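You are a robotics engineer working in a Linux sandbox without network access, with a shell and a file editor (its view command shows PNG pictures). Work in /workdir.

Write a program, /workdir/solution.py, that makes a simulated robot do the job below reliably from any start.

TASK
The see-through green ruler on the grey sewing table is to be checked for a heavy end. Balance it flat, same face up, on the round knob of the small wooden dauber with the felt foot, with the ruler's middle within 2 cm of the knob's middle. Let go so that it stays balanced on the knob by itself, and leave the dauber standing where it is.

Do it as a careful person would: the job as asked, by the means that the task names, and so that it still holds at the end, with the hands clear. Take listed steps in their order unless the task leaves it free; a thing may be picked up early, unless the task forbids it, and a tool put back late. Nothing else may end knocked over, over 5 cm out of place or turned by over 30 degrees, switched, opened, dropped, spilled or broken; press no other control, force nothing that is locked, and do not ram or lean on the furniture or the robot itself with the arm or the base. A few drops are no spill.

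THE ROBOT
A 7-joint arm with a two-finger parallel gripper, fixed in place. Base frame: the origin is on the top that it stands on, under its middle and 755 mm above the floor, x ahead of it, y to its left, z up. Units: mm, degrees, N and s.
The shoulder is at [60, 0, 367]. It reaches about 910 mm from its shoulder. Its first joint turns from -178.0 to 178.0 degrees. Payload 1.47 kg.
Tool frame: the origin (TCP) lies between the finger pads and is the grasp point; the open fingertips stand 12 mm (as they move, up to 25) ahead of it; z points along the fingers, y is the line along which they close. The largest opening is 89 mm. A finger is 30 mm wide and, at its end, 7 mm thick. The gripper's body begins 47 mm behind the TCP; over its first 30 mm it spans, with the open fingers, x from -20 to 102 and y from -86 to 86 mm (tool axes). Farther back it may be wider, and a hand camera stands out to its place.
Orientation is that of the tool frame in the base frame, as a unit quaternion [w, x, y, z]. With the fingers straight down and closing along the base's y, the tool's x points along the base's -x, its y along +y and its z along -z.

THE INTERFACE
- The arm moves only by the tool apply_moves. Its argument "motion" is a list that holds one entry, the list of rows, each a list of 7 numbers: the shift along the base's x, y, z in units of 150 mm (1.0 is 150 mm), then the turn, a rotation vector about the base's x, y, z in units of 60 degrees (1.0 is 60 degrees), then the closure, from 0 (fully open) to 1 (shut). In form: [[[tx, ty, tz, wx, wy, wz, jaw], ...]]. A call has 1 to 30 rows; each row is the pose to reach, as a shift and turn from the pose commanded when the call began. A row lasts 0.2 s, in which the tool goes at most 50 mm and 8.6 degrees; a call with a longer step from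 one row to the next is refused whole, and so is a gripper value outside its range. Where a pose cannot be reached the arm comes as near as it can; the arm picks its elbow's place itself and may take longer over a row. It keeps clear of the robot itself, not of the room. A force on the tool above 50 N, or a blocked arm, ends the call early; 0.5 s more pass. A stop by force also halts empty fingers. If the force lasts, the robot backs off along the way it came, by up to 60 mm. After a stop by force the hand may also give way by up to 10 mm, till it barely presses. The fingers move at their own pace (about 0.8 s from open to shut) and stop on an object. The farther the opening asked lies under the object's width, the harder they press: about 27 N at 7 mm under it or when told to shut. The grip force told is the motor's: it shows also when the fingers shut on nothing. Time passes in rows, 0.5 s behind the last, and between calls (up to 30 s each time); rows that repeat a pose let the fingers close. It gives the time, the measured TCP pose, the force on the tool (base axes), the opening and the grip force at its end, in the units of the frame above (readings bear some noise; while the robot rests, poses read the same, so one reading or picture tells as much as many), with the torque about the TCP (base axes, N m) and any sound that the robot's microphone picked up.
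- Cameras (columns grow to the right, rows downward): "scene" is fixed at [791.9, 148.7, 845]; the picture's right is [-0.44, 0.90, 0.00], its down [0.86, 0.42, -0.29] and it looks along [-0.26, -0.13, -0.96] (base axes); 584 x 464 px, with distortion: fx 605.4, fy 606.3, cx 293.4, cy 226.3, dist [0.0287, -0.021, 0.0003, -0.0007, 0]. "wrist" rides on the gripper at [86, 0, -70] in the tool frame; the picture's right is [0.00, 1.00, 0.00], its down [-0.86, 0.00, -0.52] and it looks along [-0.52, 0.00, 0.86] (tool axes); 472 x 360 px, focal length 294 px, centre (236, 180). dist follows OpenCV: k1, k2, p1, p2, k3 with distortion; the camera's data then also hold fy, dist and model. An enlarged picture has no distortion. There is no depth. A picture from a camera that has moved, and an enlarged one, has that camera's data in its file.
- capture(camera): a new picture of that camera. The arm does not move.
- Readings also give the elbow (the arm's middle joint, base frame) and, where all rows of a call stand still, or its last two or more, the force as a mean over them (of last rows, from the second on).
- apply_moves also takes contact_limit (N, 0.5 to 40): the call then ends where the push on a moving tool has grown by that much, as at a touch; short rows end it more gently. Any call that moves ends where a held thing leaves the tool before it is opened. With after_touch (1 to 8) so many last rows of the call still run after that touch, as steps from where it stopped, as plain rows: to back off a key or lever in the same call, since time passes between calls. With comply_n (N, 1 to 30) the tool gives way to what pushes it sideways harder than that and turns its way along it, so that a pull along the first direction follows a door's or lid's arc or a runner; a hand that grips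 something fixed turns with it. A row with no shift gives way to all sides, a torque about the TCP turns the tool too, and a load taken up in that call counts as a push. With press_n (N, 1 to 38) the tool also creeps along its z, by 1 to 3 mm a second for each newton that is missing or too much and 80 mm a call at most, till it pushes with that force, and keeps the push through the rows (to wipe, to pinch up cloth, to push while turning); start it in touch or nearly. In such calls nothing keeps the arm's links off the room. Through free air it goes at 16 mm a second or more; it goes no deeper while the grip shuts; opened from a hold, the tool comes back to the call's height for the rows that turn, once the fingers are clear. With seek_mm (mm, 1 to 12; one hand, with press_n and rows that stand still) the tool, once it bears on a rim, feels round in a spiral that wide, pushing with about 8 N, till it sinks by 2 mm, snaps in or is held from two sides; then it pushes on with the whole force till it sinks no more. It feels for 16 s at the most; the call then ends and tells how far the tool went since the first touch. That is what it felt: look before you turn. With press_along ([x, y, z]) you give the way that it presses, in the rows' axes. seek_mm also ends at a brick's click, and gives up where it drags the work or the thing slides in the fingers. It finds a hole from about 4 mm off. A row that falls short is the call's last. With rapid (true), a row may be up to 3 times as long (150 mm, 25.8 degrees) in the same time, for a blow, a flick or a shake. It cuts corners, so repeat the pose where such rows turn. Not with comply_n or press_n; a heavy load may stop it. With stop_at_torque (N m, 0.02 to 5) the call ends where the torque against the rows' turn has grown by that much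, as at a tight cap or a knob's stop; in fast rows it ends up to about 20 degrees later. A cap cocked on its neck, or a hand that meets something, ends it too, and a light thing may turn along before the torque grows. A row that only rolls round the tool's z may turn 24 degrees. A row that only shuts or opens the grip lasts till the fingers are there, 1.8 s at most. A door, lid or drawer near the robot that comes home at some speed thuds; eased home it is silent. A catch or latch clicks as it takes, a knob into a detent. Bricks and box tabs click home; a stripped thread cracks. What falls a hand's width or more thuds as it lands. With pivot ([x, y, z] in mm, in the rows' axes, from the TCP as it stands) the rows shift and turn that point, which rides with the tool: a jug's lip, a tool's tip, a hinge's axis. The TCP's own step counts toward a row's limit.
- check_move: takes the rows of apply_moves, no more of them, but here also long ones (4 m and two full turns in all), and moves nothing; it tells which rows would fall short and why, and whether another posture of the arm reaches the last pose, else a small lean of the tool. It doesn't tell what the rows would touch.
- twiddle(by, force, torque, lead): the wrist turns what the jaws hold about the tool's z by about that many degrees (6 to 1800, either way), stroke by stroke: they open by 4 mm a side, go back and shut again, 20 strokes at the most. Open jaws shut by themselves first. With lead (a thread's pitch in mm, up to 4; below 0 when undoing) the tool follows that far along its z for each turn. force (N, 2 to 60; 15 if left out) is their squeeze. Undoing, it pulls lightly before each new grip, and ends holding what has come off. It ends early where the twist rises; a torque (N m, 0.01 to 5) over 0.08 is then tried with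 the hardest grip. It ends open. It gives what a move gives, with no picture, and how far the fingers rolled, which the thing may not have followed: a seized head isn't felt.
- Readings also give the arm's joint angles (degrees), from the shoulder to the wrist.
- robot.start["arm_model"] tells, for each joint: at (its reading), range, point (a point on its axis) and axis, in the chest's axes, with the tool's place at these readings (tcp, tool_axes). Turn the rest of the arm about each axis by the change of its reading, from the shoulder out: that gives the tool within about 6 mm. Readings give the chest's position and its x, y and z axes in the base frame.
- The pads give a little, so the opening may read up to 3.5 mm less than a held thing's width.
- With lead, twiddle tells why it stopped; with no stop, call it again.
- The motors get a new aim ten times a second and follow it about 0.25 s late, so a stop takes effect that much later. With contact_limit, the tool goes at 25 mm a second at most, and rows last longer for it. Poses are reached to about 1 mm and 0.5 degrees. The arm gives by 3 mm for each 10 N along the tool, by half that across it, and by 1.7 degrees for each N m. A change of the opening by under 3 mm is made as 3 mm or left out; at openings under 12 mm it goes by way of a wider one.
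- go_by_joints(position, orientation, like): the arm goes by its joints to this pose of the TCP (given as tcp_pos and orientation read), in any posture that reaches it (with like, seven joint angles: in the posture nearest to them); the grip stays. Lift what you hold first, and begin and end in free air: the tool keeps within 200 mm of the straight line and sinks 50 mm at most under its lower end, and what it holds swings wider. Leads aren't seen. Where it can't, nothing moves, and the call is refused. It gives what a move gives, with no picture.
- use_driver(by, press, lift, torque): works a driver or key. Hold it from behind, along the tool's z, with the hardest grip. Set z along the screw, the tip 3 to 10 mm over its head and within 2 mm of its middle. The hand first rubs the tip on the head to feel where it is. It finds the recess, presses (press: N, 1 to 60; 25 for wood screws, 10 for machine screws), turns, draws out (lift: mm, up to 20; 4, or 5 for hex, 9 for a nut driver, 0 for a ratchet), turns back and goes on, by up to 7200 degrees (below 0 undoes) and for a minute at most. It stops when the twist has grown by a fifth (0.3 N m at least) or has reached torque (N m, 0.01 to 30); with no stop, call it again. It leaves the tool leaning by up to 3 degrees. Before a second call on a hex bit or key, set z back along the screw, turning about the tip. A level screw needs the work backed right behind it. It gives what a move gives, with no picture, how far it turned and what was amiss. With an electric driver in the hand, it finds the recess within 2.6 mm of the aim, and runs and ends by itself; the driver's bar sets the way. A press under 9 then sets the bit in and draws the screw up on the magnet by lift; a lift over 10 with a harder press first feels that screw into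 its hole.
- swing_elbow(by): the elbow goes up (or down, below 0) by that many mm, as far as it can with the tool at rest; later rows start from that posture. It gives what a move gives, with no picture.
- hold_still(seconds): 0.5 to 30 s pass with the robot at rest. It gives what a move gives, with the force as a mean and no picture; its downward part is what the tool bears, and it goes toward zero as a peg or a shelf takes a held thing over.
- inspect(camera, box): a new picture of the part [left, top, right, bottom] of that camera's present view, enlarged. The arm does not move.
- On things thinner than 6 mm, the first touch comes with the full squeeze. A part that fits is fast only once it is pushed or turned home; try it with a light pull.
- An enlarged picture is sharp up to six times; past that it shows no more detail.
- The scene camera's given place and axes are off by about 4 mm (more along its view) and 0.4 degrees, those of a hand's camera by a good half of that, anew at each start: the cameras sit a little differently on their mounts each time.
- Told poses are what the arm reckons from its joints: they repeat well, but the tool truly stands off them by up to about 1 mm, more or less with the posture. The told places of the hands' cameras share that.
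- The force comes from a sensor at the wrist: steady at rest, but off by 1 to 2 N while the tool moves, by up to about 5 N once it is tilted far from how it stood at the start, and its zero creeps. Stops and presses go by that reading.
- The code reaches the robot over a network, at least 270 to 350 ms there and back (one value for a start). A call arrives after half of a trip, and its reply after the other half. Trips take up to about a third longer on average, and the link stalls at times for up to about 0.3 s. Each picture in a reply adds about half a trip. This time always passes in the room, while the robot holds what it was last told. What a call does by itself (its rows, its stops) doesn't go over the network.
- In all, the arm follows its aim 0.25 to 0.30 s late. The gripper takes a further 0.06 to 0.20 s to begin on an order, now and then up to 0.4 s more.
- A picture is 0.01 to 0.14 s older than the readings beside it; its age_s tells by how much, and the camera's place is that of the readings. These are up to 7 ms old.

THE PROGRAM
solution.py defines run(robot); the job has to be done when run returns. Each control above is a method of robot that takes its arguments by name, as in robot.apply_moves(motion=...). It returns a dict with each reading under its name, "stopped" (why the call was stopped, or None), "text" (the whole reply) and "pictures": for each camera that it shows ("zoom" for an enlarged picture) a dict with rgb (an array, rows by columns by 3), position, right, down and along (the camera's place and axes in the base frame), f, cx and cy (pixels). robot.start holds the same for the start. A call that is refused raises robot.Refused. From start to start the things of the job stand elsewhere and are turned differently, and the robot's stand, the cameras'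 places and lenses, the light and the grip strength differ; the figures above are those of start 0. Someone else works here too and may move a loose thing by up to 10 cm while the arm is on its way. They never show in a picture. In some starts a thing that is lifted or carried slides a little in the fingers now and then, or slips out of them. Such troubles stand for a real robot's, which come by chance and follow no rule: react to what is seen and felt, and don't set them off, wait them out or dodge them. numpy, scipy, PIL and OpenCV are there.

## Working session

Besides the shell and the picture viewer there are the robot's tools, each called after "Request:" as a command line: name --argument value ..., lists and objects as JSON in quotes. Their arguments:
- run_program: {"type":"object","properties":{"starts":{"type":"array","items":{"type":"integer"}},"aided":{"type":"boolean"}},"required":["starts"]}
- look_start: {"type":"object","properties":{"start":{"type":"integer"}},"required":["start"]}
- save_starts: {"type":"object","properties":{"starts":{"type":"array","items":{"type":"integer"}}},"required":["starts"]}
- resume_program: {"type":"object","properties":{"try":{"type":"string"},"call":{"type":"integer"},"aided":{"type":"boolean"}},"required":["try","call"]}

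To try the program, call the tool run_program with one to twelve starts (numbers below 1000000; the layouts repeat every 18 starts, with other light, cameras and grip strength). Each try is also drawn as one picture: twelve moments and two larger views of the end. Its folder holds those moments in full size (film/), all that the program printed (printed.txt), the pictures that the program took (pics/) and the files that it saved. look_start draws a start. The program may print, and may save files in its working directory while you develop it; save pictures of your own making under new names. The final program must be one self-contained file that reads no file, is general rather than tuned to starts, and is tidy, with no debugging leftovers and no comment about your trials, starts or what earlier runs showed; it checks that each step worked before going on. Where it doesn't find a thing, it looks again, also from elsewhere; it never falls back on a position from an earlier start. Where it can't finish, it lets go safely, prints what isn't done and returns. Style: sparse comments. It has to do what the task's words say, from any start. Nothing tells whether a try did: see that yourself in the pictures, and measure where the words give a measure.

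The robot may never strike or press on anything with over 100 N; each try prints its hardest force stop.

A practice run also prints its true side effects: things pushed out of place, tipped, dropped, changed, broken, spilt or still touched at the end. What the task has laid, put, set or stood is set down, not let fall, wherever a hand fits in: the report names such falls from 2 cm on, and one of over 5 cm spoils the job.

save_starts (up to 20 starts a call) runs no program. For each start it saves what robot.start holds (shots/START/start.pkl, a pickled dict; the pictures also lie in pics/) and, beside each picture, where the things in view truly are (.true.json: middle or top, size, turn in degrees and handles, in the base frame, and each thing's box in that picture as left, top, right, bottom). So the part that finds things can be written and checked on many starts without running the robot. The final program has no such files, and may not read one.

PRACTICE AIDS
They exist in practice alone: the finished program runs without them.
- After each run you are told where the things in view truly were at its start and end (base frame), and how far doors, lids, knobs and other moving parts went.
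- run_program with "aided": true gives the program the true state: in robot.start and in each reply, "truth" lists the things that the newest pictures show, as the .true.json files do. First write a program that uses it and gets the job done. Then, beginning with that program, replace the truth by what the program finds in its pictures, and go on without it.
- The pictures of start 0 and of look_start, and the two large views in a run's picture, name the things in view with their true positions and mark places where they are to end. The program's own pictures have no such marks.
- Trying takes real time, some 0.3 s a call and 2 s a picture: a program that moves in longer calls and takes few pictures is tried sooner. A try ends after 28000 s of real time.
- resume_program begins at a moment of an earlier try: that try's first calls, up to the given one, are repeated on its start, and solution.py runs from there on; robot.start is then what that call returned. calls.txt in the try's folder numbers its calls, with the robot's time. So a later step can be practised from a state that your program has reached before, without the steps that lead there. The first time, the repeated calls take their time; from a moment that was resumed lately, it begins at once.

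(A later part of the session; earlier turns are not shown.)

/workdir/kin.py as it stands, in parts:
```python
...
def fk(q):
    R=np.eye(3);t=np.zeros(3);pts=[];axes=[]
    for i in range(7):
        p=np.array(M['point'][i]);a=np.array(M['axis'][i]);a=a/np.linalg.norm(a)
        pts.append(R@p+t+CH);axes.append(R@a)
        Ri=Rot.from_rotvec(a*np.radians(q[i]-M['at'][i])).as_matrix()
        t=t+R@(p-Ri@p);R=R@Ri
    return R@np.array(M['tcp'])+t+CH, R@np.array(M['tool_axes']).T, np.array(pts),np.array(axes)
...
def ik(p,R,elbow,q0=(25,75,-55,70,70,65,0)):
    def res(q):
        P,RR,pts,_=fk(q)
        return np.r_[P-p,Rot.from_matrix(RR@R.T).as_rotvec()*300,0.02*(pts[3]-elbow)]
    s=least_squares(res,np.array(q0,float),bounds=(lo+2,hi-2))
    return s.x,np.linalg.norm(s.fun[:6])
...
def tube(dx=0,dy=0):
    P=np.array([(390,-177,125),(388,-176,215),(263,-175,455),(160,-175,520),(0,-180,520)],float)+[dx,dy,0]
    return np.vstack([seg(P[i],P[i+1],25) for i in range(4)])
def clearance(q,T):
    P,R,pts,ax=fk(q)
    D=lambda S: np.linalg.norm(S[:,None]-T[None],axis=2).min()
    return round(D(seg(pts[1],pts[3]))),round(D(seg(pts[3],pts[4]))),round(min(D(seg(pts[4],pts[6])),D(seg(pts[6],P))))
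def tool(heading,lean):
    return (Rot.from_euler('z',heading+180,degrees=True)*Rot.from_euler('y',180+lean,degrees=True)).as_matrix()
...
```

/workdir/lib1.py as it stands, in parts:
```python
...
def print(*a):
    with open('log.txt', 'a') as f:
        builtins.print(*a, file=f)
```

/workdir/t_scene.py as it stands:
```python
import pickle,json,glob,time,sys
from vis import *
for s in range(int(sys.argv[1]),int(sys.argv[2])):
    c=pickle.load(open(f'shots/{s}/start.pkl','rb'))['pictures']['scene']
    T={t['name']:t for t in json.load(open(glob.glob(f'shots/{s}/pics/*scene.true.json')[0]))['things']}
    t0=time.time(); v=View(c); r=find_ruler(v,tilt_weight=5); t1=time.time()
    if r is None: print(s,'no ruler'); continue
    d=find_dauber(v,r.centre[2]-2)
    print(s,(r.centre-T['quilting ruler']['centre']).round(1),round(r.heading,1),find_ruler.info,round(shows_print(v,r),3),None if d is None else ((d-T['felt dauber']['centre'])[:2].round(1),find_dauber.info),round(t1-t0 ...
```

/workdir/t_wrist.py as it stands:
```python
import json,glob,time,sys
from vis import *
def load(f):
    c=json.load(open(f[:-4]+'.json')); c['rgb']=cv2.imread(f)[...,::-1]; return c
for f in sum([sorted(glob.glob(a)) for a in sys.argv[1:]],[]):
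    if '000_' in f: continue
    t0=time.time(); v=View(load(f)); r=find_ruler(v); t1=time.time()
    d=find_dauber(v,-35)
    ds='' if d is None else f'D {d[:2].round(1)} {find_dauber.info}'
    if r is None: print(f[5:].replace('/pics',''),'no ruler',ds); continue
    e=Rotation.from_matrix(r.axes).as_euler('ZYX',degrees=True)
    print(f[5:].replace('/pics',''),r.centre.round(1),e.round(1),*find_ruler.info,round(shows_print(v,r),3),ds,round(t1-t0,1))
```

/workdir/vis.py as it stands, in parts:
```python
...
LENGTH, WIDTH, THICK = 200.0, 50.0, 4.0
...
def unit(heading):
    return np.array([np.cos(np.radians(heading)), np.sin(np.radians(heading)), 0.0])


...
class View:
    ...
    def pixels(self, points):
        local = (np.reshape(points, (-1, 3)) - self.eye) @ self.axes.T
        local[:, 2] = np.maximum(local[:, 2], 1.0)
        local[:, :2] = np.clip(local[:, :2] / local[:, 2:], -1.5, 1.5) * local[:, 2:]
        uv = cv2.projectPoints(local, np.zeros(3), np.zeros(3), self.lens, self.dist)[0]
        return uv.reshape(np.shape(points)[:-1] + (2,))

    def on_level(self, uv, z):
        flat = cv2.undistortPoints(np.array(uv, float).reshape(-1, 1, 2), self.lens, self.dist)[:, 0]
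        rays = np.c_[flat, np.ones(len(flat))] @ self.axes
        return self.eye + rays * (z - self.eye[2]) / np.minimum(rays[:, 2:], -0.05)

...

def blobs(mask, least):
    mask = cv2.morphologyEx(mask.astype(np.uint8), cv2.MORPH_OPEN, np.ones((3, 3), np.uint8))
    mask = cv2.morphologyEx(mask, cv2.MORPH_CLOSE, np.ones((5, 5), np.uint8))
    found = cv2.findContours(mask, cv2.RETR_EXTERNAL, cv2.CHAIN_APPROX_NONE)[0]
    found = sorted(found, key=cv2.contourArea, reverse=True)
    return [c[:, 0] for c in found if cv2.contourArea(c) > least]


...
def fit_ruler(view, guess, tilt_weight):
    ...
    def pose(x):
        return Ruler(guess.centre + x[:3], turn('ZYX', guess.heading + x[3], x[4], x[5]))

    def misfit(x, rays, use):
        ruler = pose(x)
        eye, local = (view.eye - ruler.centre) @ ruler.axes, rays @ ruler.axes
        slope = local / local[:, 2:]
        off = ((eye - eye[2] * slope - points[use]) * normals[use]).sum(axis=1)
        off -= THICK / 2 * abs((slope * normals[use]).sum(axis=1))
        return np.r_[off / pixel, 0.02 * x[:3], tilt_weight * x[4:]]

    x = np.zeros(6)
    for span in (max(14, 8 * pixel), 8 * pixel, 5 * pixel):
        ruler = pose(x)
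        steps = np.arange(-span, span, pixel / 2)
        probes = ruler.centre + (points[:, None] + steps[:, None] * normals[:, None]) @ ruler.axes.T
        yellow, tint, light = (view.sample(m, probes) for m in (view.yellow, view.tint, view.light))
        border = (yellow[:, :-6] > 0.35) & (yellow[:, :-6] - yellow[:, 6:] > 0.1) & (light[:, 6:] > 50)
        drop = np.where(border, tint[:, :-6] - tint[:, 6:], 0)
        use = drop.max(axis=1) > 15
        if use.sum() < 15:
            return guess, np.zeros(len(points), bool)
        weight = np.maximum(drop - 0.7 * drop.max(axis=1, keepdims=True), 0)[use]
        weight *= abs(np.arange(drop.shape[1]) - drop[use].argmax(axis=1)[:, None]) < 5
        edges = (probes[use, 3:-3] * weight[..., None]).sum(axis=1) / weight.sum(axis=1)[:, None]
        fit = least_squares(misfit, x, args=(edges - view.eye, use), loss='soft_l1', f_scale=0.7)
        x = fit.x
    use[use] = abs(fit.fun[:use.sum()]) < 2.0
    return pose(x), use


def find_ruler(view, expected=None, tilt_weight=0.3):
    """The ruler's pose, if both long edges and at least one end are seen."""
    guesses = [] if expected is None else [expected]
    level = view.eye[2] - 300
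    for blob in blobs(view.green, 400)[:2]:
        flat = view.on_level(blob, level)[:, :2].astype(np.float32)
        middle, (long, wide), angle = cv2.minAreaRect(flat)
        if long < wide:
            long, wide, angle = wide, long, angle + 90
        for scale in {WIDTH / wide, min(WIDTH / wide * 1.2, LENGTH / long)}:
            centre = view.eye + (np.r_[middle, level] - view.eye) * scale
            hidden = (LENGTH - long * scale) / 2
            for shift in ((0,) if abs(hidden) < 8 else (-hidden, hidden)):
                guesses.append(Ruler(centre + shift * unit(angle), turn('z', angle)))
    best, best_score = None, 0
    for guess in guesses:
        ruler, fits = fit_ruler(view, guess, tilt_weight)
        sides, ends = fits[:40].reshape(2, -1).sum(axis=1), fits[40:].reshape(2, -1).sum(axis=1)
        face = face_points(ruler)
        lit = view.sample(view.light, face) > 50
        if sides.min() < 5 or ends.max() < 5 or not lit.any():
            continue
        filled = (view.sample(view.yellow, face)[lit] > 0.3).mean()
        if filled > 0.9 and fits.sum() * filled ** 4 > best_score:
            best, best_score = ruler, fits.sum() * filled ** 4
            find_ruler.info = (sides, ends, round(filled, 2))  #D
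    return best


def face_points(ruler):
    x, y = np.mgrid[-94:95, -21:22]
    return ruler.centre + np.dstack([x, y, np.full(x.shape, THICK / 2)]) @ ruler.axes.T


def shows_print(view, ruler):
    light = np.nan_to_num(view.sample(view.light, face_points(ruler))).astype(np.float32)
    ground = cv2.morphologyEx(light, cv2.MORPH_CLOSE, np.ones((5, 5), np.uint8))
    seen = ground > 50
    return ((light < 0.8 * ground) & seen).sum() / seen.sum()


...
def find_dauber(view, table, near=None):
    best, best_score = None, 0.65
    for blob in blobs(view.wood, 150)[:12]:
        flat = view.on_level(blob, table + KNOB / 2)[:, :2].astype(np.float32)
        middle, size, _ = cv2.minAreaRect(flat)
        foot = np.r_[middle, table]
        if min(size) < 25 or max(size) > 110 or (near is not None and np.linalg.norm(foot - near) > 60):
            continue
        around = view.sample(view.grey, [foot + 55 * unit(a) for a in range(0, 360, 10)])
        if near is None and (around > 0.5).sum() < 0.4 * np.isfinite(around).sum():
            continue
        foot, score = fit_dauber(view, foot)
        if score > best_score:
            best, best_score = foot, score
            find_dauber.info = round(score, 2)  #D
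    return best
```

View /workdir/v.png

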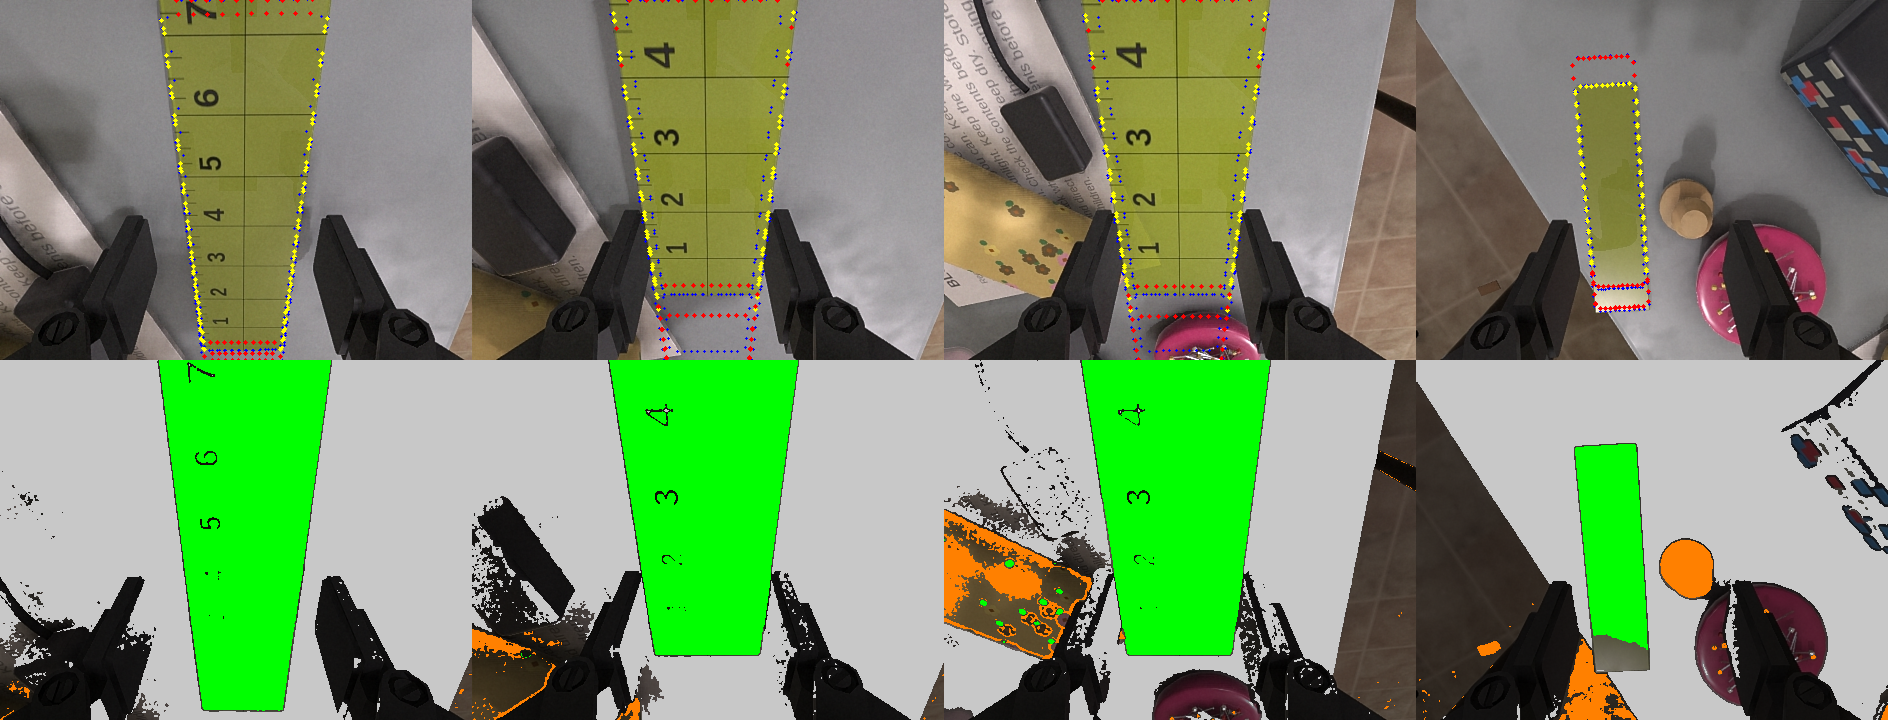

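```bash
cd /workdir && python3 - <<'E'
s=open('vis.py').read()
a=s.index("    def on_level"); b=s.index("def blobs")
s=s[:a]+'''    def rays(self, uv):
        flat = cv2.undistortPoints(np.array(uv, float).reshape(-1, 1, 2), self.lens, self.dist)[:, 0]
        return np.c_[flat, np.ones(len(flat))] @ self.axes

    def on_level(self, uv, z):
        rays = self.rays(uv)
        return self.eye + rays * (z - self.eye[2]) / np.minimum(rays[:, 2:], -0.05)


def sample(image, uv):
    return map_coordinates(image, [uv[..., 1], uv[..., 0]], output=float, order=1, cval=np.nan)


'''+s[b:]
a=s.index("    x = np.zeros(6)\n    for span"); b=s.index("        fit = least_squares(misfit")
s=s[:a]+'''    x = np.zeros(6)
    for span in (max(14 / pixel, 8), 8, 5):
        ruler = pose(x)
        uv, beside = (view.pixels(ruler.centre + p @ ruler.axes.T) for p in (points, points + normals))
        outward = (beside - uv) / (np.linalg.norm(beside - uv, axis=1, keepdims=True) + 1e-9)
        probes = uv[:, None] + np.arange(-span, span, 0.5)[:, None] * outward[:, None]
        yellow, tint, light = (sample(m, probes) for m in (view.yellow, view.tint, view.light))
        border = (yellow[:, :-6] - yellow[:, 6:] > 0.06) & (light[:, 6:] > 50)
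        border &= (yellow[:, :-6] > 0.3) | ((yellow[:, :-6] > 0.1) & (light[:, :-6] > 150))
        drop = np.where(border, tint[:, :-6] - tint[:, 6:], 0)
        use = drop.max(axis=1) > 12
        if use.sum() < 15:
            return guess, np.zeros(len(points), bool)
        weight = np.maximum(drop - 0.7 * drop.max(axis=1, keepdims=True), 0)[use]
        weight *= abs(np.arange(drop.shape[1]) - drop[use].argmax(axis=1)[:, None]) < 5
        edges = (probes[use, 3:-3] * weight[..., None]).sum(axis=1) / weight.sum(axis=1)[:, None]
'''+s[b:]
s=s.replace("args=(edges - view.eye, use)","args=(view.rays(edges), use)")
s=s.replace('''        face = face_points(ruler)
        lit = view.sample(view.light, face) > 50
''','''        face = face_pixels(view, ruler)
        lit = sample(view.light, face) > 50
''').replace("(view.sample(view.yellow, face)[lit] > 0.3).mean()","(sample(view.tint, face)[lit] > 15).mean()").replace("filled > 0.9 ","filled > 0.85 ")
s=s.replace('''def face_points(ruler):
    x, y = np.mgrid[-94:95, -21:22]
    return ruler.centre + np.dstack([x, y, np.full(x.shape, THICK / 2)]) @ ruler.axes.T
''','''def face_pixels(view, ruler):
    x, y = np.mgrid[-94:95, -21:22]
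    return view.pixels(ruler.centre + np.dstack([x, y, np.full(x.shape, THICK / 2)]) @ ruler.axes.T)
''').replace("view.sample(view.light, face_points(ruler))","sample(view.light, face_pixels(view, ruler))")
s=s.replace("view.sample(view.grey, [foot + 55 * unit(a) for a in range(0, 360, 10)])","sample(view.grey, view.pixels([foot + 55 * unit(a) for a in range(0, 360, 10)]))")
open('vis.py','w').write(s)
E
python3 t_scene.py 0 36 | cut -c1-90 | head -14; python3 t_wrist.py 'runs/008_start[269]/pics/*wrist.png' 'runs/009_*/pics/*wrist.png' 'runs/012*/pics/*wrist.png' | cut -c1-130
```

```text
0 [-2.2 -0.3 -6.9] 82.2 (array([20, 20]), array([10, 10]), np.float64(1.0)) 0.0 (array([-1
1 [-0.  -3.4 -2.4] 82.4 (array([20, 20]), array([10, 10]), np.float64(1.0)) 0.0 (array([ 0
2 [-4.4 -1.8  3.9] 81.8 (array([20, 20]), array([10, 10]), np.float64(1.0)) 0.009 (array([
3 [  1.1   2.8 -14. ] 82.3 (array([20, 20]), array([10,  9]), np.float64(1.0)) 0.0 (array(
4 [-5.5  3.7 -6.4] 81.7 (array([20, 20]), array([10, 10]), np.float64(1.0)) 0.007 (array([
5 [-0.3 -0.5 -2.5] 81.5 (array([20, 20]), array([10, 10]), np.float64(1.0)) 0.0 (array([ 3
6 [  1.2  -0.3 -15.8] 81.9 (array([20, 20]), array([10, 10]), np.float64(1.0)) 0.003 (arra
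7 [4.4 1.4 5.3] 82.0 (array([20, 20]), array([10, 10]), np.float64(1.0)) 0.002 (array([7. 
8 [ 0.8 -6.6 -2.1] 82.3 (array([20, 20]), array([10, 10]), np.float64(1.0)) 0.0 (array([ 0
9 [-10.8   2.6  -0.1] 81.6 (array([20, 20]), array([10, 10]), np.float64(1.0)) 0.0 (array(
10 [ 3.8 -2.1 -8.4] 81.7 (array([20, 20]), array([10, 10]), np.float64(1.0)) 0.007 (array(
11 [-4.6 -1.6 -7.4] 82.0 (array([20, 20]), array([10, 10]), np.float64(1.0)) 0.0 (array([-
12 [  6.4   2.1 -10. ] 82.1 (array([20, 20]), array([10, 10]), np.float64(1.0)) 0.001 (arr
13 [ 0.   1.  -5.6] 81.7 (array([20, 20]), array([10, 10]), np.float64(1.0)) 0.0 (array([3
008_start2/008_wrist.png [648.3 -28.6 -35.8] [82.  -0.2 -0.1] [20 20] [10 10] 1.0 0.016 D [818.7   5.5] 0.73 0.2
008_start2/010_wrist.png no ruler D [ 593.4 -121. ] 0.65
008_start2/016_wrist.png [712.4 -84.2 -35.7] [77.6 -0.1  0.2] [20 20] [10 10] 1.0 0.016 D [809.8  15. ] 0.69 0.1
008_start2/019_wrist.png [712.8 -83.8 -35.8] [77.6  0.  -0.1] [15 15] [ 0 10] 1.0 0.032  0.3
008_start2/025_wrist.png [712.5 -84.1 -22.3] [77.5  0.1  0.3] [15 15] [ 0 10] 1.0 0.031  0.3
008_start2/027_wrist.png [712.6 -83.6  52.6] [77.5  0.1  0.3] [15 15] [ 0 10] 1.0 0.031 D [886.2 -58.4] 0.76 0.3
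008_start2/030_wrist.png [664.4 220.8  52.4] [149.5   0.6   0.2] [15 15] [ 0 10] 1.0 0.031 D [725.9 245.2] 0.92 0.3
008_start2/032_wrist.png [725.7 248.2  34.2] [149.4   0.6   0.4] [15 15] [ 0 10] 1.0 0.031  0.3
008_start2/036_wrist.png [727.4 248.2  25.1] [149.4   0.6   0.3] [15 15] [ 0 10] 1.0 0.031  0.3
008_start2/041_wrist.png [727.3 247.9  25.7] [149.4  -0.3  -0.2] [20 20] [10 10] 1.0 0.023 D [599.7  89.9] 0.75 0.2
008_start6/008_wrist.png [ 725.1 -196.6  -34. ] [82.4  0.4  0.5] [20 20] [10 10] 1.0 0.025  0.1
008_start6/011_wrist.png [ 698.5 -143.7  -59.1] [82.6 16.9  2.5] [ 5 14] [ 0 10] 1.0 0.047  0.3
008_start6/016_wrist.png [ 699.8 -141.4  -33.9] [81.6  0.5  0.6] [20 20] [10 10] 1.0 0.025  0.1
008_start6/018_wrist.png [ 701.2 -140.3  -34.5] [81.6  0.4  0.5] [16 16] [ 0 10] 1.0 0.04  0.3
008_start6/024_wrist.png [ 702.1 -140.7  -21. ] [81.6  0.6  0.8] [15 15] [ 0 10] 1.0 0.047  0.3
008_start6/027_wrist.png [ 702.  -140.    53.7] [81.6  0.6  0.8] [15 15] [ 0 10] 1.0 0.05  0.3
008_start6/034_wrist.png [ 698.3 -110.5  -34. ] [87.   0.4  0.6] [20 20] [10 10] 1.0 0.024 D [881.1 -53.2] 0.81 0.2
008_start6/037_wrist.png [ 699.5 -109.1  -34.7] [87.   0.4  0.4] [16 16] [ 0 10] 1.0 0.038  0.3
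008_start6/043_wrist.png [ 700.1 -109.4  -21.3] [87.1  0.6  0.9] [15 15] [ 0 10] 1.0 0.044  0.3
008_start6/050_wrist.png [ 699.2 -111.1  -34.1] [86.4  0.5  0.3] [20 20] [10 10] 1.0 0.025  0.2
008_start6/053_wrist.png [ 700.6 -109.9  -34.6] [86.5  0.4  0.7] [16 16] [ 0 10] 1.0 0.041  0.3
008_start6/059_wrist.png [ 701.  -111.3  -21.2] [86.5  0.6  0.9] [15 15] [ 0 10] 1.0 0.044  0.3
008_start9/008_wrist.png [ 712.4 -228.3  -29.5] [81.8 -0.1  0.1] [20 20] [10 10] 1.0 0.02  0.2
008_start9/011_wrist.png [ 713.1 -228.1  -29.9] [81.8 -0.   0.3] [15 15] [ 0 10] 1.0 0.032  0.3
008_start9/017_wrist.png [ 713.4 -228.1  -16.2] [81.8  0.4  0.6] [15 15] [ 0 10] 1.0 0.031  0.3
008_start9/024_wrist.png [ 713.3 -229.9  -29.7] [78.5 -0.   0.7] [20 20] [10 10] 1.0 0.018  0.2
008_start9/026_wrist.png [ 713.9 -229.8  -29.9] [78.6  0.  -0.1] [15 15] [ 0 10] 1.0 0.034  0.3
008_start9/033_wrist.png [ 713.7 -230.1  -15.9] [78.5  0.2  0.4] [15 15] [ 0 10] 1.0 0.029  0.3
008_start9/035_wrist.png [ 713.9 -229.7   58.9] [78.6  0.2  0.6] [15 15] [ 0 10] 1.0 0.029  0.3
008_start9/042_wrist.png [713.1  82.2 -28. ] [128.2   0.2  -1.3] [20 20] [10 10] 1.0 0.02  0.2
009_start20/008_wrist.png [654.6 -30.2 -36.5] [81.9  0.1 -0.2] [15 15] [10  0] 1.0 0.017 D [732.1 251.9] 0.83 0.3
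009_start20/010_wrist.png [654.2 -30.5 -35.6] [82.   0.1 -0.1] [12 12] [10  0] 1.0 0.035  0.3
009_start20/016_wrist.png [653.9 -28.8 -22.1] [81.8  0.7 -0.2] [12 12] [10  0] 1.0 0.029  0.3
009_start20/019_wrist.png [653.9 -29.   53.4] [81.8  0.4 -0.6] [12 12] [10  0] 1.0 0.032 D [731.7 252.3] 0.86 0.4
009_start20/022_wrist.png [697.6 191.2  52.9] [ 9.7 -0.3 -0.1] [12 12] [ 0 10] 1.0 0.03  0.3
009_start20/024_wrist.png [727.5 252.4  34.8] [10.  -0.1  0.1] [12 12] [ 0 10] 1.0 0.028  0.3
009_start20/028_wrist.png [727.5 251.3  26.2] [10.  -0.2  0.1] [12 12] [ 0 10] 1.0 0.028  0.3
009_start20/033_wrist.png [728.8 251.6  25.7] [ 9.9 -0.3  0.4] [12 12] [ 0 10] 1.0 0.024  0.3
009_start4/008_wrist.png [733.6 -35.1 -36.5] [81.8  0.   0.1] [15 15] [10  0] 1.0 0.017 D [782.1 252.6] 0.81 0.3
009_start4/010_wrist.png [717.7 -88.6 -35.5] [82.  -0.1 -0. ] [7 7] [10  0] 1.0 0.039  0.2
009_start4/016_wrist.png [717.4 -87.4 -36.4] [82.   0.1 -0.1] [15 15] [10  0] 1.0 0.017 D [780.9 255.1] 0.84 0.3
009_start4/018_wrist.png [718.  -88.2 -35.6] [82.1 -0.1  0.2] [12 12] [10  0] 1.0 0.028  0.3
009_start4/025_wrist.png [718.5 -86.7 -21.8] [82.   0.3  0.2] [12 12] [10  0] 1.0 0.028  0.3
009_start4/027_wrist.png [718.  -87.3  47.4] [81.9 -4.  -1.5] [12 12] [10  0] 1.0 0.03 D [875.    0.9] 0.78 0.4
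009_start4/030_wrist.png [747.6 190.1  46.6] [9.7 4.2 0.3] [12 12] [ 0 10] 1.0 0.027  0.4
009_start4/032_wrist.png [777.3 251.   29. ] [9.7 4.2 0.7] [12 12] [ 0 10] 1.0 0.027  0.3
009_start4/036_wrist.png [777.3 249.9  27. ] [9.7 4.  0.9] [12 12] [ 0 10] 1.0 0.03  0.3
009_start4/041_wrist.png [777.6 249.7  25.2] [9.7 0.1 0.4] [12 12] [ 0 10] 1.0 0.024  0.3
009_start6/008_wrist.png [ 725.1 -195.8  -35.7] [82.5  0.4  0.4] [15 15] [10  0] 1.0 0.027 D [811.9   4.8] 0.7 0.3
009_start6/011_wrist.png [ 732.6 -128.3  -35.8] [82.5  0.6  0.6] [19 19] [10  0] 1.0 0.04  0.3
009_start6/016_wrist.png [ 731.4 -130.4  -35.8] [82.5  0.5  0.4] [15 15] [10  0] 1.0 0.027  0.3
009_start6/018_wrist.png [ 733.2 -129.4  -34.7] [82.5  0.4  0.7] [12 12] [10  0] 1.0 0.05  0.3
009_start6/025_wrist.png [ 733.6 -128.5  -21.5] [82.3  0.7  0.3] [12 12] [10  0] 1.0 0.049  0.3
009_start6/027_wrist.png [ 734.  -128.9   54.3] [82.3  0.6  0.6] [12 12] [10  0] 1.0 0.049  0.3
009_start6/034_wrist.png [690.8 234.7 -35.5] [13.5  0.1  0. ] [14 14] [10  0] 1.0 0.0 D [714.2 297.9] 0.89 0.3
009_start9/008_wrist.png [ 712.2 -228.8  -31. ] [81.9  0.2  0.4] [14 14] [10  0] 1.0 0.022  0.3
009_start9/011_wrist.png [ 674.6 -283.8  -30.3] [80.5  0.1 -0. ] [6 6] [10  0] 0.99 0.025  0.2
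009_start9/016_wrist.png [ 674.3 -283.7  -31. ] [80.4  0.2  0.4] [15 14] [10  0] 1.0 0.021  0.3
009_start9/019_wrist.png [ 674.9 -283.8  -30.1] [80.4  0.2  0.4] [12 12] [10  0] 1.0 0.032  0.3
009_start9/025_wrist.png [ 674.7 -282.1  -17.4] [80.8  0.6  0.2] [12 12] [10  0] 1.0 0.039  0.3
009_start9/027_wrist.png [ 675.  -282.8   58.6] [80.8  0.4  0.3] [12 12] [10  0] 1.0 0.041  0.3
009_start9/034_wrist.png [ 691.5 -168.3  -30.9] [112.7   0.3   0.3] [14 14] [10  0] 1.0 0.023  0.3
009_start9/036_wrist.png [ 692.1 -168.5  -30.6] [ 1.127e+02 -1.000e-01  1.000e-01] [12 12] [9 0] 1.0 0.038  0.3
009_start9/043_wrist.png [ 691.4 -166.6  -16.5] [112.9   0.3   0.5] [12 12] [6 0] 1.0 0.036  0.3
009_start9/045_wrist.png [ 691.2 -166.3   52.1] [113.   -4.    1.1] [12 12] [10  0] 1.0 0.036  0.3
009_start9/048_wrist.png [692.1 186.2  18.8] [ 7.9 28.9 -2.2] [13 13] [ 0 10] 1.0 0.027  0.4
009_start9/050_wrist.png [700.1 328.8   9.1] [ 7.8 22.2 -1.4] [13 13] [ 0 10] 1.0 0.028 D [675.2 377.9] 0.95 0.4
009_start9/055_wrist.png [677.6 378.1   1.4] [ 8.  17.9 -1.2] [12 13] [ 0 10] 1.0 0.029  0.3
009_start9/060_wrist.png [675.1 367.1 -31.1] [ 1.761e+02  7.000e-01 -1.000e-01] [14 12] [10  0] 1.0 0.021  0.3
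012_start0/030_wrist.png [674.8 277.7 -34.3] [63.3  1.  -0.5] [18 20] [10  8] 1.0 0.0 D [728.8 249.9] 0.9 0.2
012_start1/029_wrist.png [681.3 268.2 -36.9] [60.5  0.7 -0.8] [18 20] [10  7] 1.0 0.0 D [734.3 252.3] 0.88 0.2
012_start2/024_wrist.png no ruler D [733.1 247.5] 0.89
012_start5/058_wrist.png no ruler D [778.7 247.3] 0.92
012_start7/046_wrist.png [740.4 257.5 -33.1] [61.6  1.2  0.5] [20 20] [10 10] 1.0 0.009 D [787.9 244.5] 0.93 0.2
```

```bash
cd /workdir && cat > k3.py <<'E'
from kin import *
C=np.array([-15,0,23.])
def u(h): return np.array([np.cos(np.radians(h)),np.sin(np.radians(h)),0])
def ev(p,h,lean,dx,elbow=(300,200,500)):
    R=tool(h,lean); q,e=ik(np.array(p,float)-R@C,R,np.array(elbow,float),(25,75,-55,70,50,55,-45-h))
    pts=fk(q)[2]; return f"h{h} l{lean} q{q.round().astype(int)} e{e:.0f} ext{np.linalg.norm(pts[4]-pts[1]):.0f} el{pts[3].round().astype(int)} clr{clearance(q,tube(dx))}"
print('GRASP')
for x,y,dx in [(650,-60,0),(650,-30,0),(680,-95,0),(716,-84,0),(700,-60,50),(700,-30,50),(733,-36,50),(760,-30,50),(652,240,0),(702,243,50)]:
    for h in (60,82,105,125):
        print((x,y),ev((x,y,-33),h,25,dx))
print('SLIDE')
for x,y,dx in [(680,-95,0),(690,-130,0),(720,-170,0),(693,-190,0),(683,-225,0),(690,-290,0),(770,-120,50),(830,-200,50),(652,-30,0),(702,-30,50)]:
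    for h,l in ((-20,25),(-45,25),(-45,35),(-70,30),(-98,25)):
        print((x,y),ev((x,y,-31),h,l,dx))
print('PLACE')
for x in (730,780):
    for h in (90,80,70,60,50):
        for l in (25,30): print(x,ev((x,250,34),h,l,0),'|',ev((x,250,130),h,l,0).split(' e')[2])
E
python3 k3.py
```

```text
GRASP
(650, -60) h60 l25 q[  30   74  -54   94   98   67 -126] e0 ext529 el[333 107 419] clr(235, 195, 203)
(650, -60) h82 l25 q[  25   76  -54   85   89   75 -140] e0 ext558 el[343  83 406] clr(232, 200, 221)
(650, -60) h105 l25 q[  19   79  -54   73   79   82 -153] e0 ext589 el[351  57 391] clr(217, 204, 250)
(650, -60) h125 l25 q[  15   82  -52   62   70   86 -164] e0 ext612 el[355  37 377] clr(204, 202, 277)
(650, -30) h60 l25 q[  33   72  -52   95   98   64 -124] e0 ext524 el[326 121 426] clr(235, 212, 217)
(650, -30) h82 l25 q[  28   75  -53   87   89   73 -138] e0 ext552 el[337  98 413] clr(235, 215, 232)
(650, -30) h105 l25 q[  23   78  -53   75   79   80 -151] e0 ext583 el[347  74 397] clr(228, 221, 258)
(650, -30) h125 l25 q[  19   81  -51   64   70   85 -163] e0 ext607 el[352  55 383] clr(216, 220, 285)
(680, -95) h60 l25 q[  22   78  -55   83   96   69 -123] e0 ext562 el[347  73 399] clr(227, 188, 214)
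(680, -95) h82 l25 q[  16   81  -55   72   88   78 -136] e0 ext591 el[354  42 383] clr(207, 185, 237)
(680, -95) h105 l25 q[   9   85  -54   56   78   85 -148] e0 ext622 el[358   5 363] clr(180, 171, 267)
(680, -95) h125 l25 q[   1   88  -48   38   64   90 -156] e0 ext643 el[354 -36 340] clr(143, 139, 291)
(716, -84) h60 l25 q[  19   81  -53   73   94   68 -116] e0 ext589 el[352  56 383] clr(217, 198, 244)
(716, -84) h82 l25 q[  11   85  -54   59   86   78 -129] e0 ext617 el[357  17 364] clr(189, 180, 266)
(716, -84) h105 l25 q[  -4   89  -39   32   63   83 -136] e1 ext647 el[351 -51 329] clr(126, 123, 292)
(716, -84) h125 l25 q[ -16   91   15   23    1   83 -139] e18 ext649 el[345 -67 311] clr(109, 106, 295)
(700, -60) h60 l25 q[  24   78  -53   80   95   66 -118] e0 ext571 el[345  80 397] clr(236, 179, 194)
(700, -60) h82 l25 q[  17   81  -53   68   87   76 -131] e0 ext599 el[354  48 380] clr(220, 173, 211)
(700, -60) h105 l25 q[   9   86  -52   51   77   84 -143] e0 ext630 el[357   6 356] clr(182, 157, 239)
(700, -60) h125 l25 q[ -13   90    6   25   11   84 -140] e2 ext649 el[347 -59 315] clr(122, 105, 252)
(700, -30) h60 l25 q[  27   76  -51   82   94   64 -117] e0 ext566 el[340  95 403] clr(236, 196, 208)
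(700, -30) h82 l25 q[  21   80  -52   71   87   74 -130] e0 ext594 el[350  65 387] clr(234, 192, 221)
(700, -30) h105 l25 q[  13   84  -51   54   77   82 -142] e0 ext625 el[356  27 363] clr(202, 178, 247)
(700, -30) h125 l25 q[  -1   88  -30   31   49   85 -146] e1 ext647 el[354 -29 331] clr(148, 138, 267)
(733, -36) h60 l25 q[  21   80  -51   71   92   64 -112] e0 ext594 el[349  70 384] clr(236, 197, 226)
(733, -36) h82 l25 q[  14   85  -51   56   85   75 -124] e0 ext622 el[356  30 362] clr(205, 178, 241)
(733, -36) h105 l25 q[ -12   91    7   25   16   76 -122] e2 ext649 el[348 -53 312] clr(127, 112, 255)
(733, -36) h125 l25 q[ -12   91   17   23    1   81 -135] e23 ext649 el[349 -47 311] clr(133, 119, 263)
(760, -30) h60 l25 q[  17   84  -50   60   89   64 -106] e0 ext615 el[354  49 366] clr(222, 194, 245)
(760, -30) h82 l25 q[   6   90  -49   39   80   75 -116] e0 ext643 el[356  -8 333] clr(168, 153, 259)
(760, -30) h105 l25 q[ -14   92   21   23    1   74 -117] e21 ext649 el[347 -50 307] clr(132, 116, 258)
(760, -30) h125 l25 q[ -12   91   17   23    0   79 -134] e43 ext649 el[349 -43 312] clr(137, 124, 267)
(652, 240) h60 l25 q[  42   63  -26   90   83   34 -100] e0 ext543 el[285 172 460] clr(235, 347, 408)
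(652, 240) h82 l25 q[  40   66  -31   84   78   48 -115] e0 ext561 el[296 164 445] clr(235, 340, 401)
(652, 240) h105 l25 q[  37   71  -33   73   69   61 -128] e0 ext588 el[311 151 422] clr(235, 327, 409)
(652, 240) h125 l25 q[  32   76  -32   60   61   71 -137] e0 ext616 el[324 134 395] clr(235, 310, 428)
(702, 243) h60 l25 q[ 38  70 -27  76  76  38 -92] e0 ext581 el[305 159 425] clr(236, 335, 400)
(702, 243) h82 l25 q[  35   74  -31   67   73   52 -107] e0 ext601 el[317 145 405] clr(236, 320, 394)
(702, 243) h105 l25 q[  28   81  -32   50   65   66 -118] e0 ext630 el[334 116 370] clr(236, 292, 401)
(702, 243) h125 l25 q[   9   92   21   23    2   74 -115] e6 ext649 el[344  66 307] clr(236, 245, 400)
SLIDE
(680, -95) h-20 l25 q[ 35  72 -44  95  94  24 -45] e0 ext526 el[320 135 421] clr(235, 243, 247)
(680, -95) h-45 l25 q[ 34  72 -41  95  64  17   6] e0 ext526 el[320 135 422] clr(235, 249, 256)
(680, -95) h-45 l35 q[ 34  71 -35 100  56   0  14] e0 ext510 el[318 137 422] clr(235, 249, 250)
(680, -95) h-70 l30 q[ 34  72 -42  93  25  22  66] e0 ext533 el[320 134 421] clr(235, 255, 264)
(680, -95) h-98 l25 q[ 29  76 -44  77  27  46  89] e0 ext578 el[334 110 402] clr(235, 269, 301)
(690, -130) h-20 l25 q[ 31  75 -46  91  95  27 -46] e0 ext538 el[330 118 409] clr(235, 224, 234)
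(690, -130) h-45 l25 q[ 31  74 -43  91  67  20   2] e0 ext539 el[330 119 409] clr(235, 233, 244)
(690, -130) h-45 l35 q[ 32  74 -37  94  68   3   2] e0 ext528 el[327 126 407] clr(235, 240, 244)
(690, -130) h-70 l30 q[ 31  74 -43  89  30  23  60] e0 ext545 el[330 118 409] clr(235, 239, 252)
(690, -130) h-98 l25 q[ 25  78 -46  73  29  47  86] e0 ext589 el[343  91 390] clr(235, 249, 290)
(720, -170) h-20 l25 q[ 24  79 -48  82  90  31 -42] e0 ext566 el[345  85 387] clr(235, 206, 232)
(720, -170) h-45 l25 q[ 24  79 -45  81  65  24   3] e0 ext569 el[344  86 387] clr(235, 214, 242)
(720, -170) h-45 l35 q[ 26  79 -40  85  65   8   3] e0 ext555 el[340  99 386] clr(235, 219, 236)
(720, -170) h-70 l30 q[ 24  79 -45  78  31  27  57] e0 ext576 el[345  86 385] clr(235, 222, 255)
(720, -170) h-98 l25 q[ 16  84 -46  57  28  53  85] e0 ext620 el[354  44 360] clr(210, 214, 298)
(693, -190) h-20 l25 q[ 25  78 -50  87  97  32 -50] e0 ext550 el[343  89 394] clr(235, 190, 209)
(693, -190) h-45 l25 q[ 26  78 -47  86  74  24  -6] e0 ext553 el[342  92 393] clr(235, 202, 221)
(693, -190) h-45 l35 q[ 28  78 -42  89  83   9 -14] e0 ext546 el[338 105 388] clr(235, 213, 224)
(693, -190) h-70 l30 q[ 25  78 -45  85  38  23  50] e0 ext556 el[342  93 394] clr(235, 208, 229)
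(693, -190) h-98 l25 q[ 19  81 -48  69  32  47  80] e0 ext598 el[351  61 377] clr(221, 216, 269)
(683, -225) h-20 l25 q[ 23  79 -52  87 100  35 -54] e0 ext551 el[347  75 389] clr(229, 169, 192)
(683, -225) h-45 l25 q[ 23  79 -48  86  79  26 -13] e0 ext554 el[346  80 388] clr(232, 182, 204)
(683, -225) h-45 l35 q[ 26  80 -45  88  92  12 -23] e0 ext548 el[342  95 381] clr(235, 194, 207)
(683, -225) h-70 l30 q[ 23  79 -46  86  44  22  42] e0 ext555 el[345  82 389] clr(233, 189, 210)
(683, -225) h-98 l25 q[ 17  82 -49  70  35  46  75] e0 ext595 el[353  50 375] clr(214, 198, 251)
(690, -290) h-20 l25 q[ 14  84 -55  78  99  39 -54] e0 ext575 el[356  29 369] clr(199, 138, 191)
(690, -290) h-45 l25 q[ 15  83 -51  77  80  30 -15] e0 ext577 el[355  37 368] clr(204, 150, 198)
(690, -290) h-45 l35 q[ 19  84 -48  81  94  17 -26] e0 ext568 el[352  57 362] clr(219, 158, 191)
(690, -290) h-70 l30 q[ 15  83 -48  77  49  25  35] e0 ext578 el[355  41 369] clr(207, 158, 203)
(690, -290) h-98 l25 q[  8  86 -51  59  36  48  72] e0 ext617 el[357   0 354] clr(176, 156, 247)
(770, -120) h-20 l25 q[ 22  82 -44  70  74  28 -25] e0 ext595 el[348  76 372] clr(236, 206, 236)
(770, -120) h-45 l25 q[ 21  82 -43  68  46  28  23] e0 ext600 el[349  73 371] clr(236, 212, 247)
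(770, -120) h-45 l35 q[ 24  80 -39  76  34  12  34] e0 ext580 el[344  90 376] clr(236, 213, 232)
(770, -120) h-70 l30 q[ 20  84 -42  59  20  38  69] e0 ext617 el[350  66 358] clr(236, 222, 273)
(770, -120) h-98 l25 q[  2  93 -25  24   1  67 101] e12 ext649 el[351 -10 304] clr(170, 164, 298)
(830, -200) h-20 l25 q[-12  95  -8  25   6  35   6] e3 ext649 el[339 -68 290] clr(120, 86, 229)
(830, -200) h-45 l25 q[ -8  95 -17  23   1  41  41] e12 ext649 el[342 -57 290] clr(129, 102, 240)
(830, -200) h-45 l35 q[  3  93 -39  40  23  26  40] e0 ext642 el[352 -16 309] clr(163, 137, 235)
(830, -200) h-70 l30 q[ -3  96 -29  23   0  48  72] e27 ext649 el[345 -41 291] clr(142, 123, 257)
(830, -200) h-98 l25 q[ -4  93 -25  23   0  59  95] e65 ext649 el[348 -42 302] clr(140, 125, 263)
(652, -30) h-20 l25 q[ 40  66 -38 101  94  16 -43] e0 ext503 el[298 160 446] clr(235, 281, 266)
(652, -30) h-45 l25 q[ 40  66 -36 103  54  11  18] e0 ext497 el[298 159 449] clr(235, 278, 278)
(652, -30) h-45 l35 q[ 40  65 -36 111  15  -4  56] e0 ext467 el[297 159 452] clr(235, 245, 245)
(652, -30) h-70 l30 q[ 40  66 -39 100  14  21  79] e0 ext508 el[299 158 447] clr(235, 285, 288)
(652, -30) h-98 l25 q[ 36  70 -41  86  22  43  96] e0 ext554 el[314 143 429] clr(235, 303, 321)
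(702, -30) h-20 l25 q[ 36  71 -38  91  81  18 -30] e0 ext537 el[314 144 424] clr(236, 265, 261)
(702, -30) h-45 l25 q[ 35  70 -38  92  45  17  27] e0 ext536 el[315 142 426] clr(236, 264, 267)
(702, -30) h-45 l35 q[ 36  70 -36  99  16   3  55] e0 ext513 el[311 147 430] clr(236, 247, 247)
(702, -30) h-70 l30 q[ 35  72 -39  85  14  28  79] e0 ext555 el[318 140 419] clr(236, 279, 288)
(702, -30) h-98 l25 q[ 29  77 -40  67  21  52  98] e0 ext601 el[334 113 392] clr(236, 279, 319)
PLACE
730 h90 l25 q[  32   75  -37   55   69   65 -105] e0 ext624 el[326 129 405] clr(235, 306, 443) | xt619
730 h90 l30 q[  32   75  -39   56   77   68 -109] e0 ext622 el[327 126 403] clr(235, 303, 430) | xt615
730 h80 l25 q[ 35  72 -37  62  71  59 -99] e0 ext611 el[316 142 420] clr(235, 319, 439) | xt605
730 h80 l30 q[  35   72  -39   65   79   61 -105] e0 ext606 el[316 142 421] clr(235, 319, 425) | xt598
730 h70 l25 q[ 38  69 -36  68  72  52 -92] e0 ext600 el[307 152 432] clr(235, 329, 437) | xt592
730 h70 l30 q[ 38  69 -37  71  81  53 -99] e0 ext593 el[306 153 435] clr(235, 330, 423) | xt583
730 h60 l25 q[ 39  67 -34  72  72  45 -84] e0 ext590 el[300 159 442] clr(235, 335, 437) | xt582
730 h60 l30 q[ 40  66 -35  76  82  45 -92] e0 ext582 el[298 161 446] clr(235, 337, 425) | xt571
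730 h50 l25 q[ 41  65 -32  75  71  38 -75] e0 ext583 el[295 164 449] clr(235, 340, 440) | xt573
730 h50 l30 q[ 41  64 -32  79  82  37 -84] e0 ext574 el[291 166 454] clr(235, 342, 431) | xt561
780 h90 l25 q[  8  88  24  23   1  63 -82] e13 ext649 el[348  63 327] clr(226, 239, 439) | xt649
780 h90 l30 q[  6  89  29  23   1  63 -85] e11 ext649 el[349  55 324] clr(221, 232, 428) | xt649
780 h80 l25 q[ 11  87  11  26  14  59 -76] e1 ext649 el[348  66 333] clr(228, 242, 443) | xt646
780 h80 l30 q[ 19  84 -25  33  60  62 -90] e0 ext646 el[347  78 351] clr(234, 255, 439) | xt640
780 h70 l25 q[ 26  81 -32  42  63  57 -80] e0 ext640 el[338 106 371] clr(235, 283, 452) | xt634
780 h70 l30 q[ 28  79 -36  48  75  57 -89] e0 ext634 el[335 114 381] clr(235, 291, 440) | xt626
780 h60 l25 q[ 30  77 -33  50  65  50 -74] e0 ext631 el[329 125 389] clr(235, 301, 453) | xt624
780 h60 l30 q[ 32  76 -35  56  76  49 -83] e0 ext622 el[325 132 398] clr(235, 308, 441) | xt613
780 h50 l25 q[ 33  75 -32  55  63  44 -65] e0 ext623 el[323 136 400] clr(235, 313, 454) | xt615
780 h50 l30 q[ 35  73 -33  61  74  41 -75] e0 ext614 el[318 143 409] clr(235, 320, 444) | xt603
```

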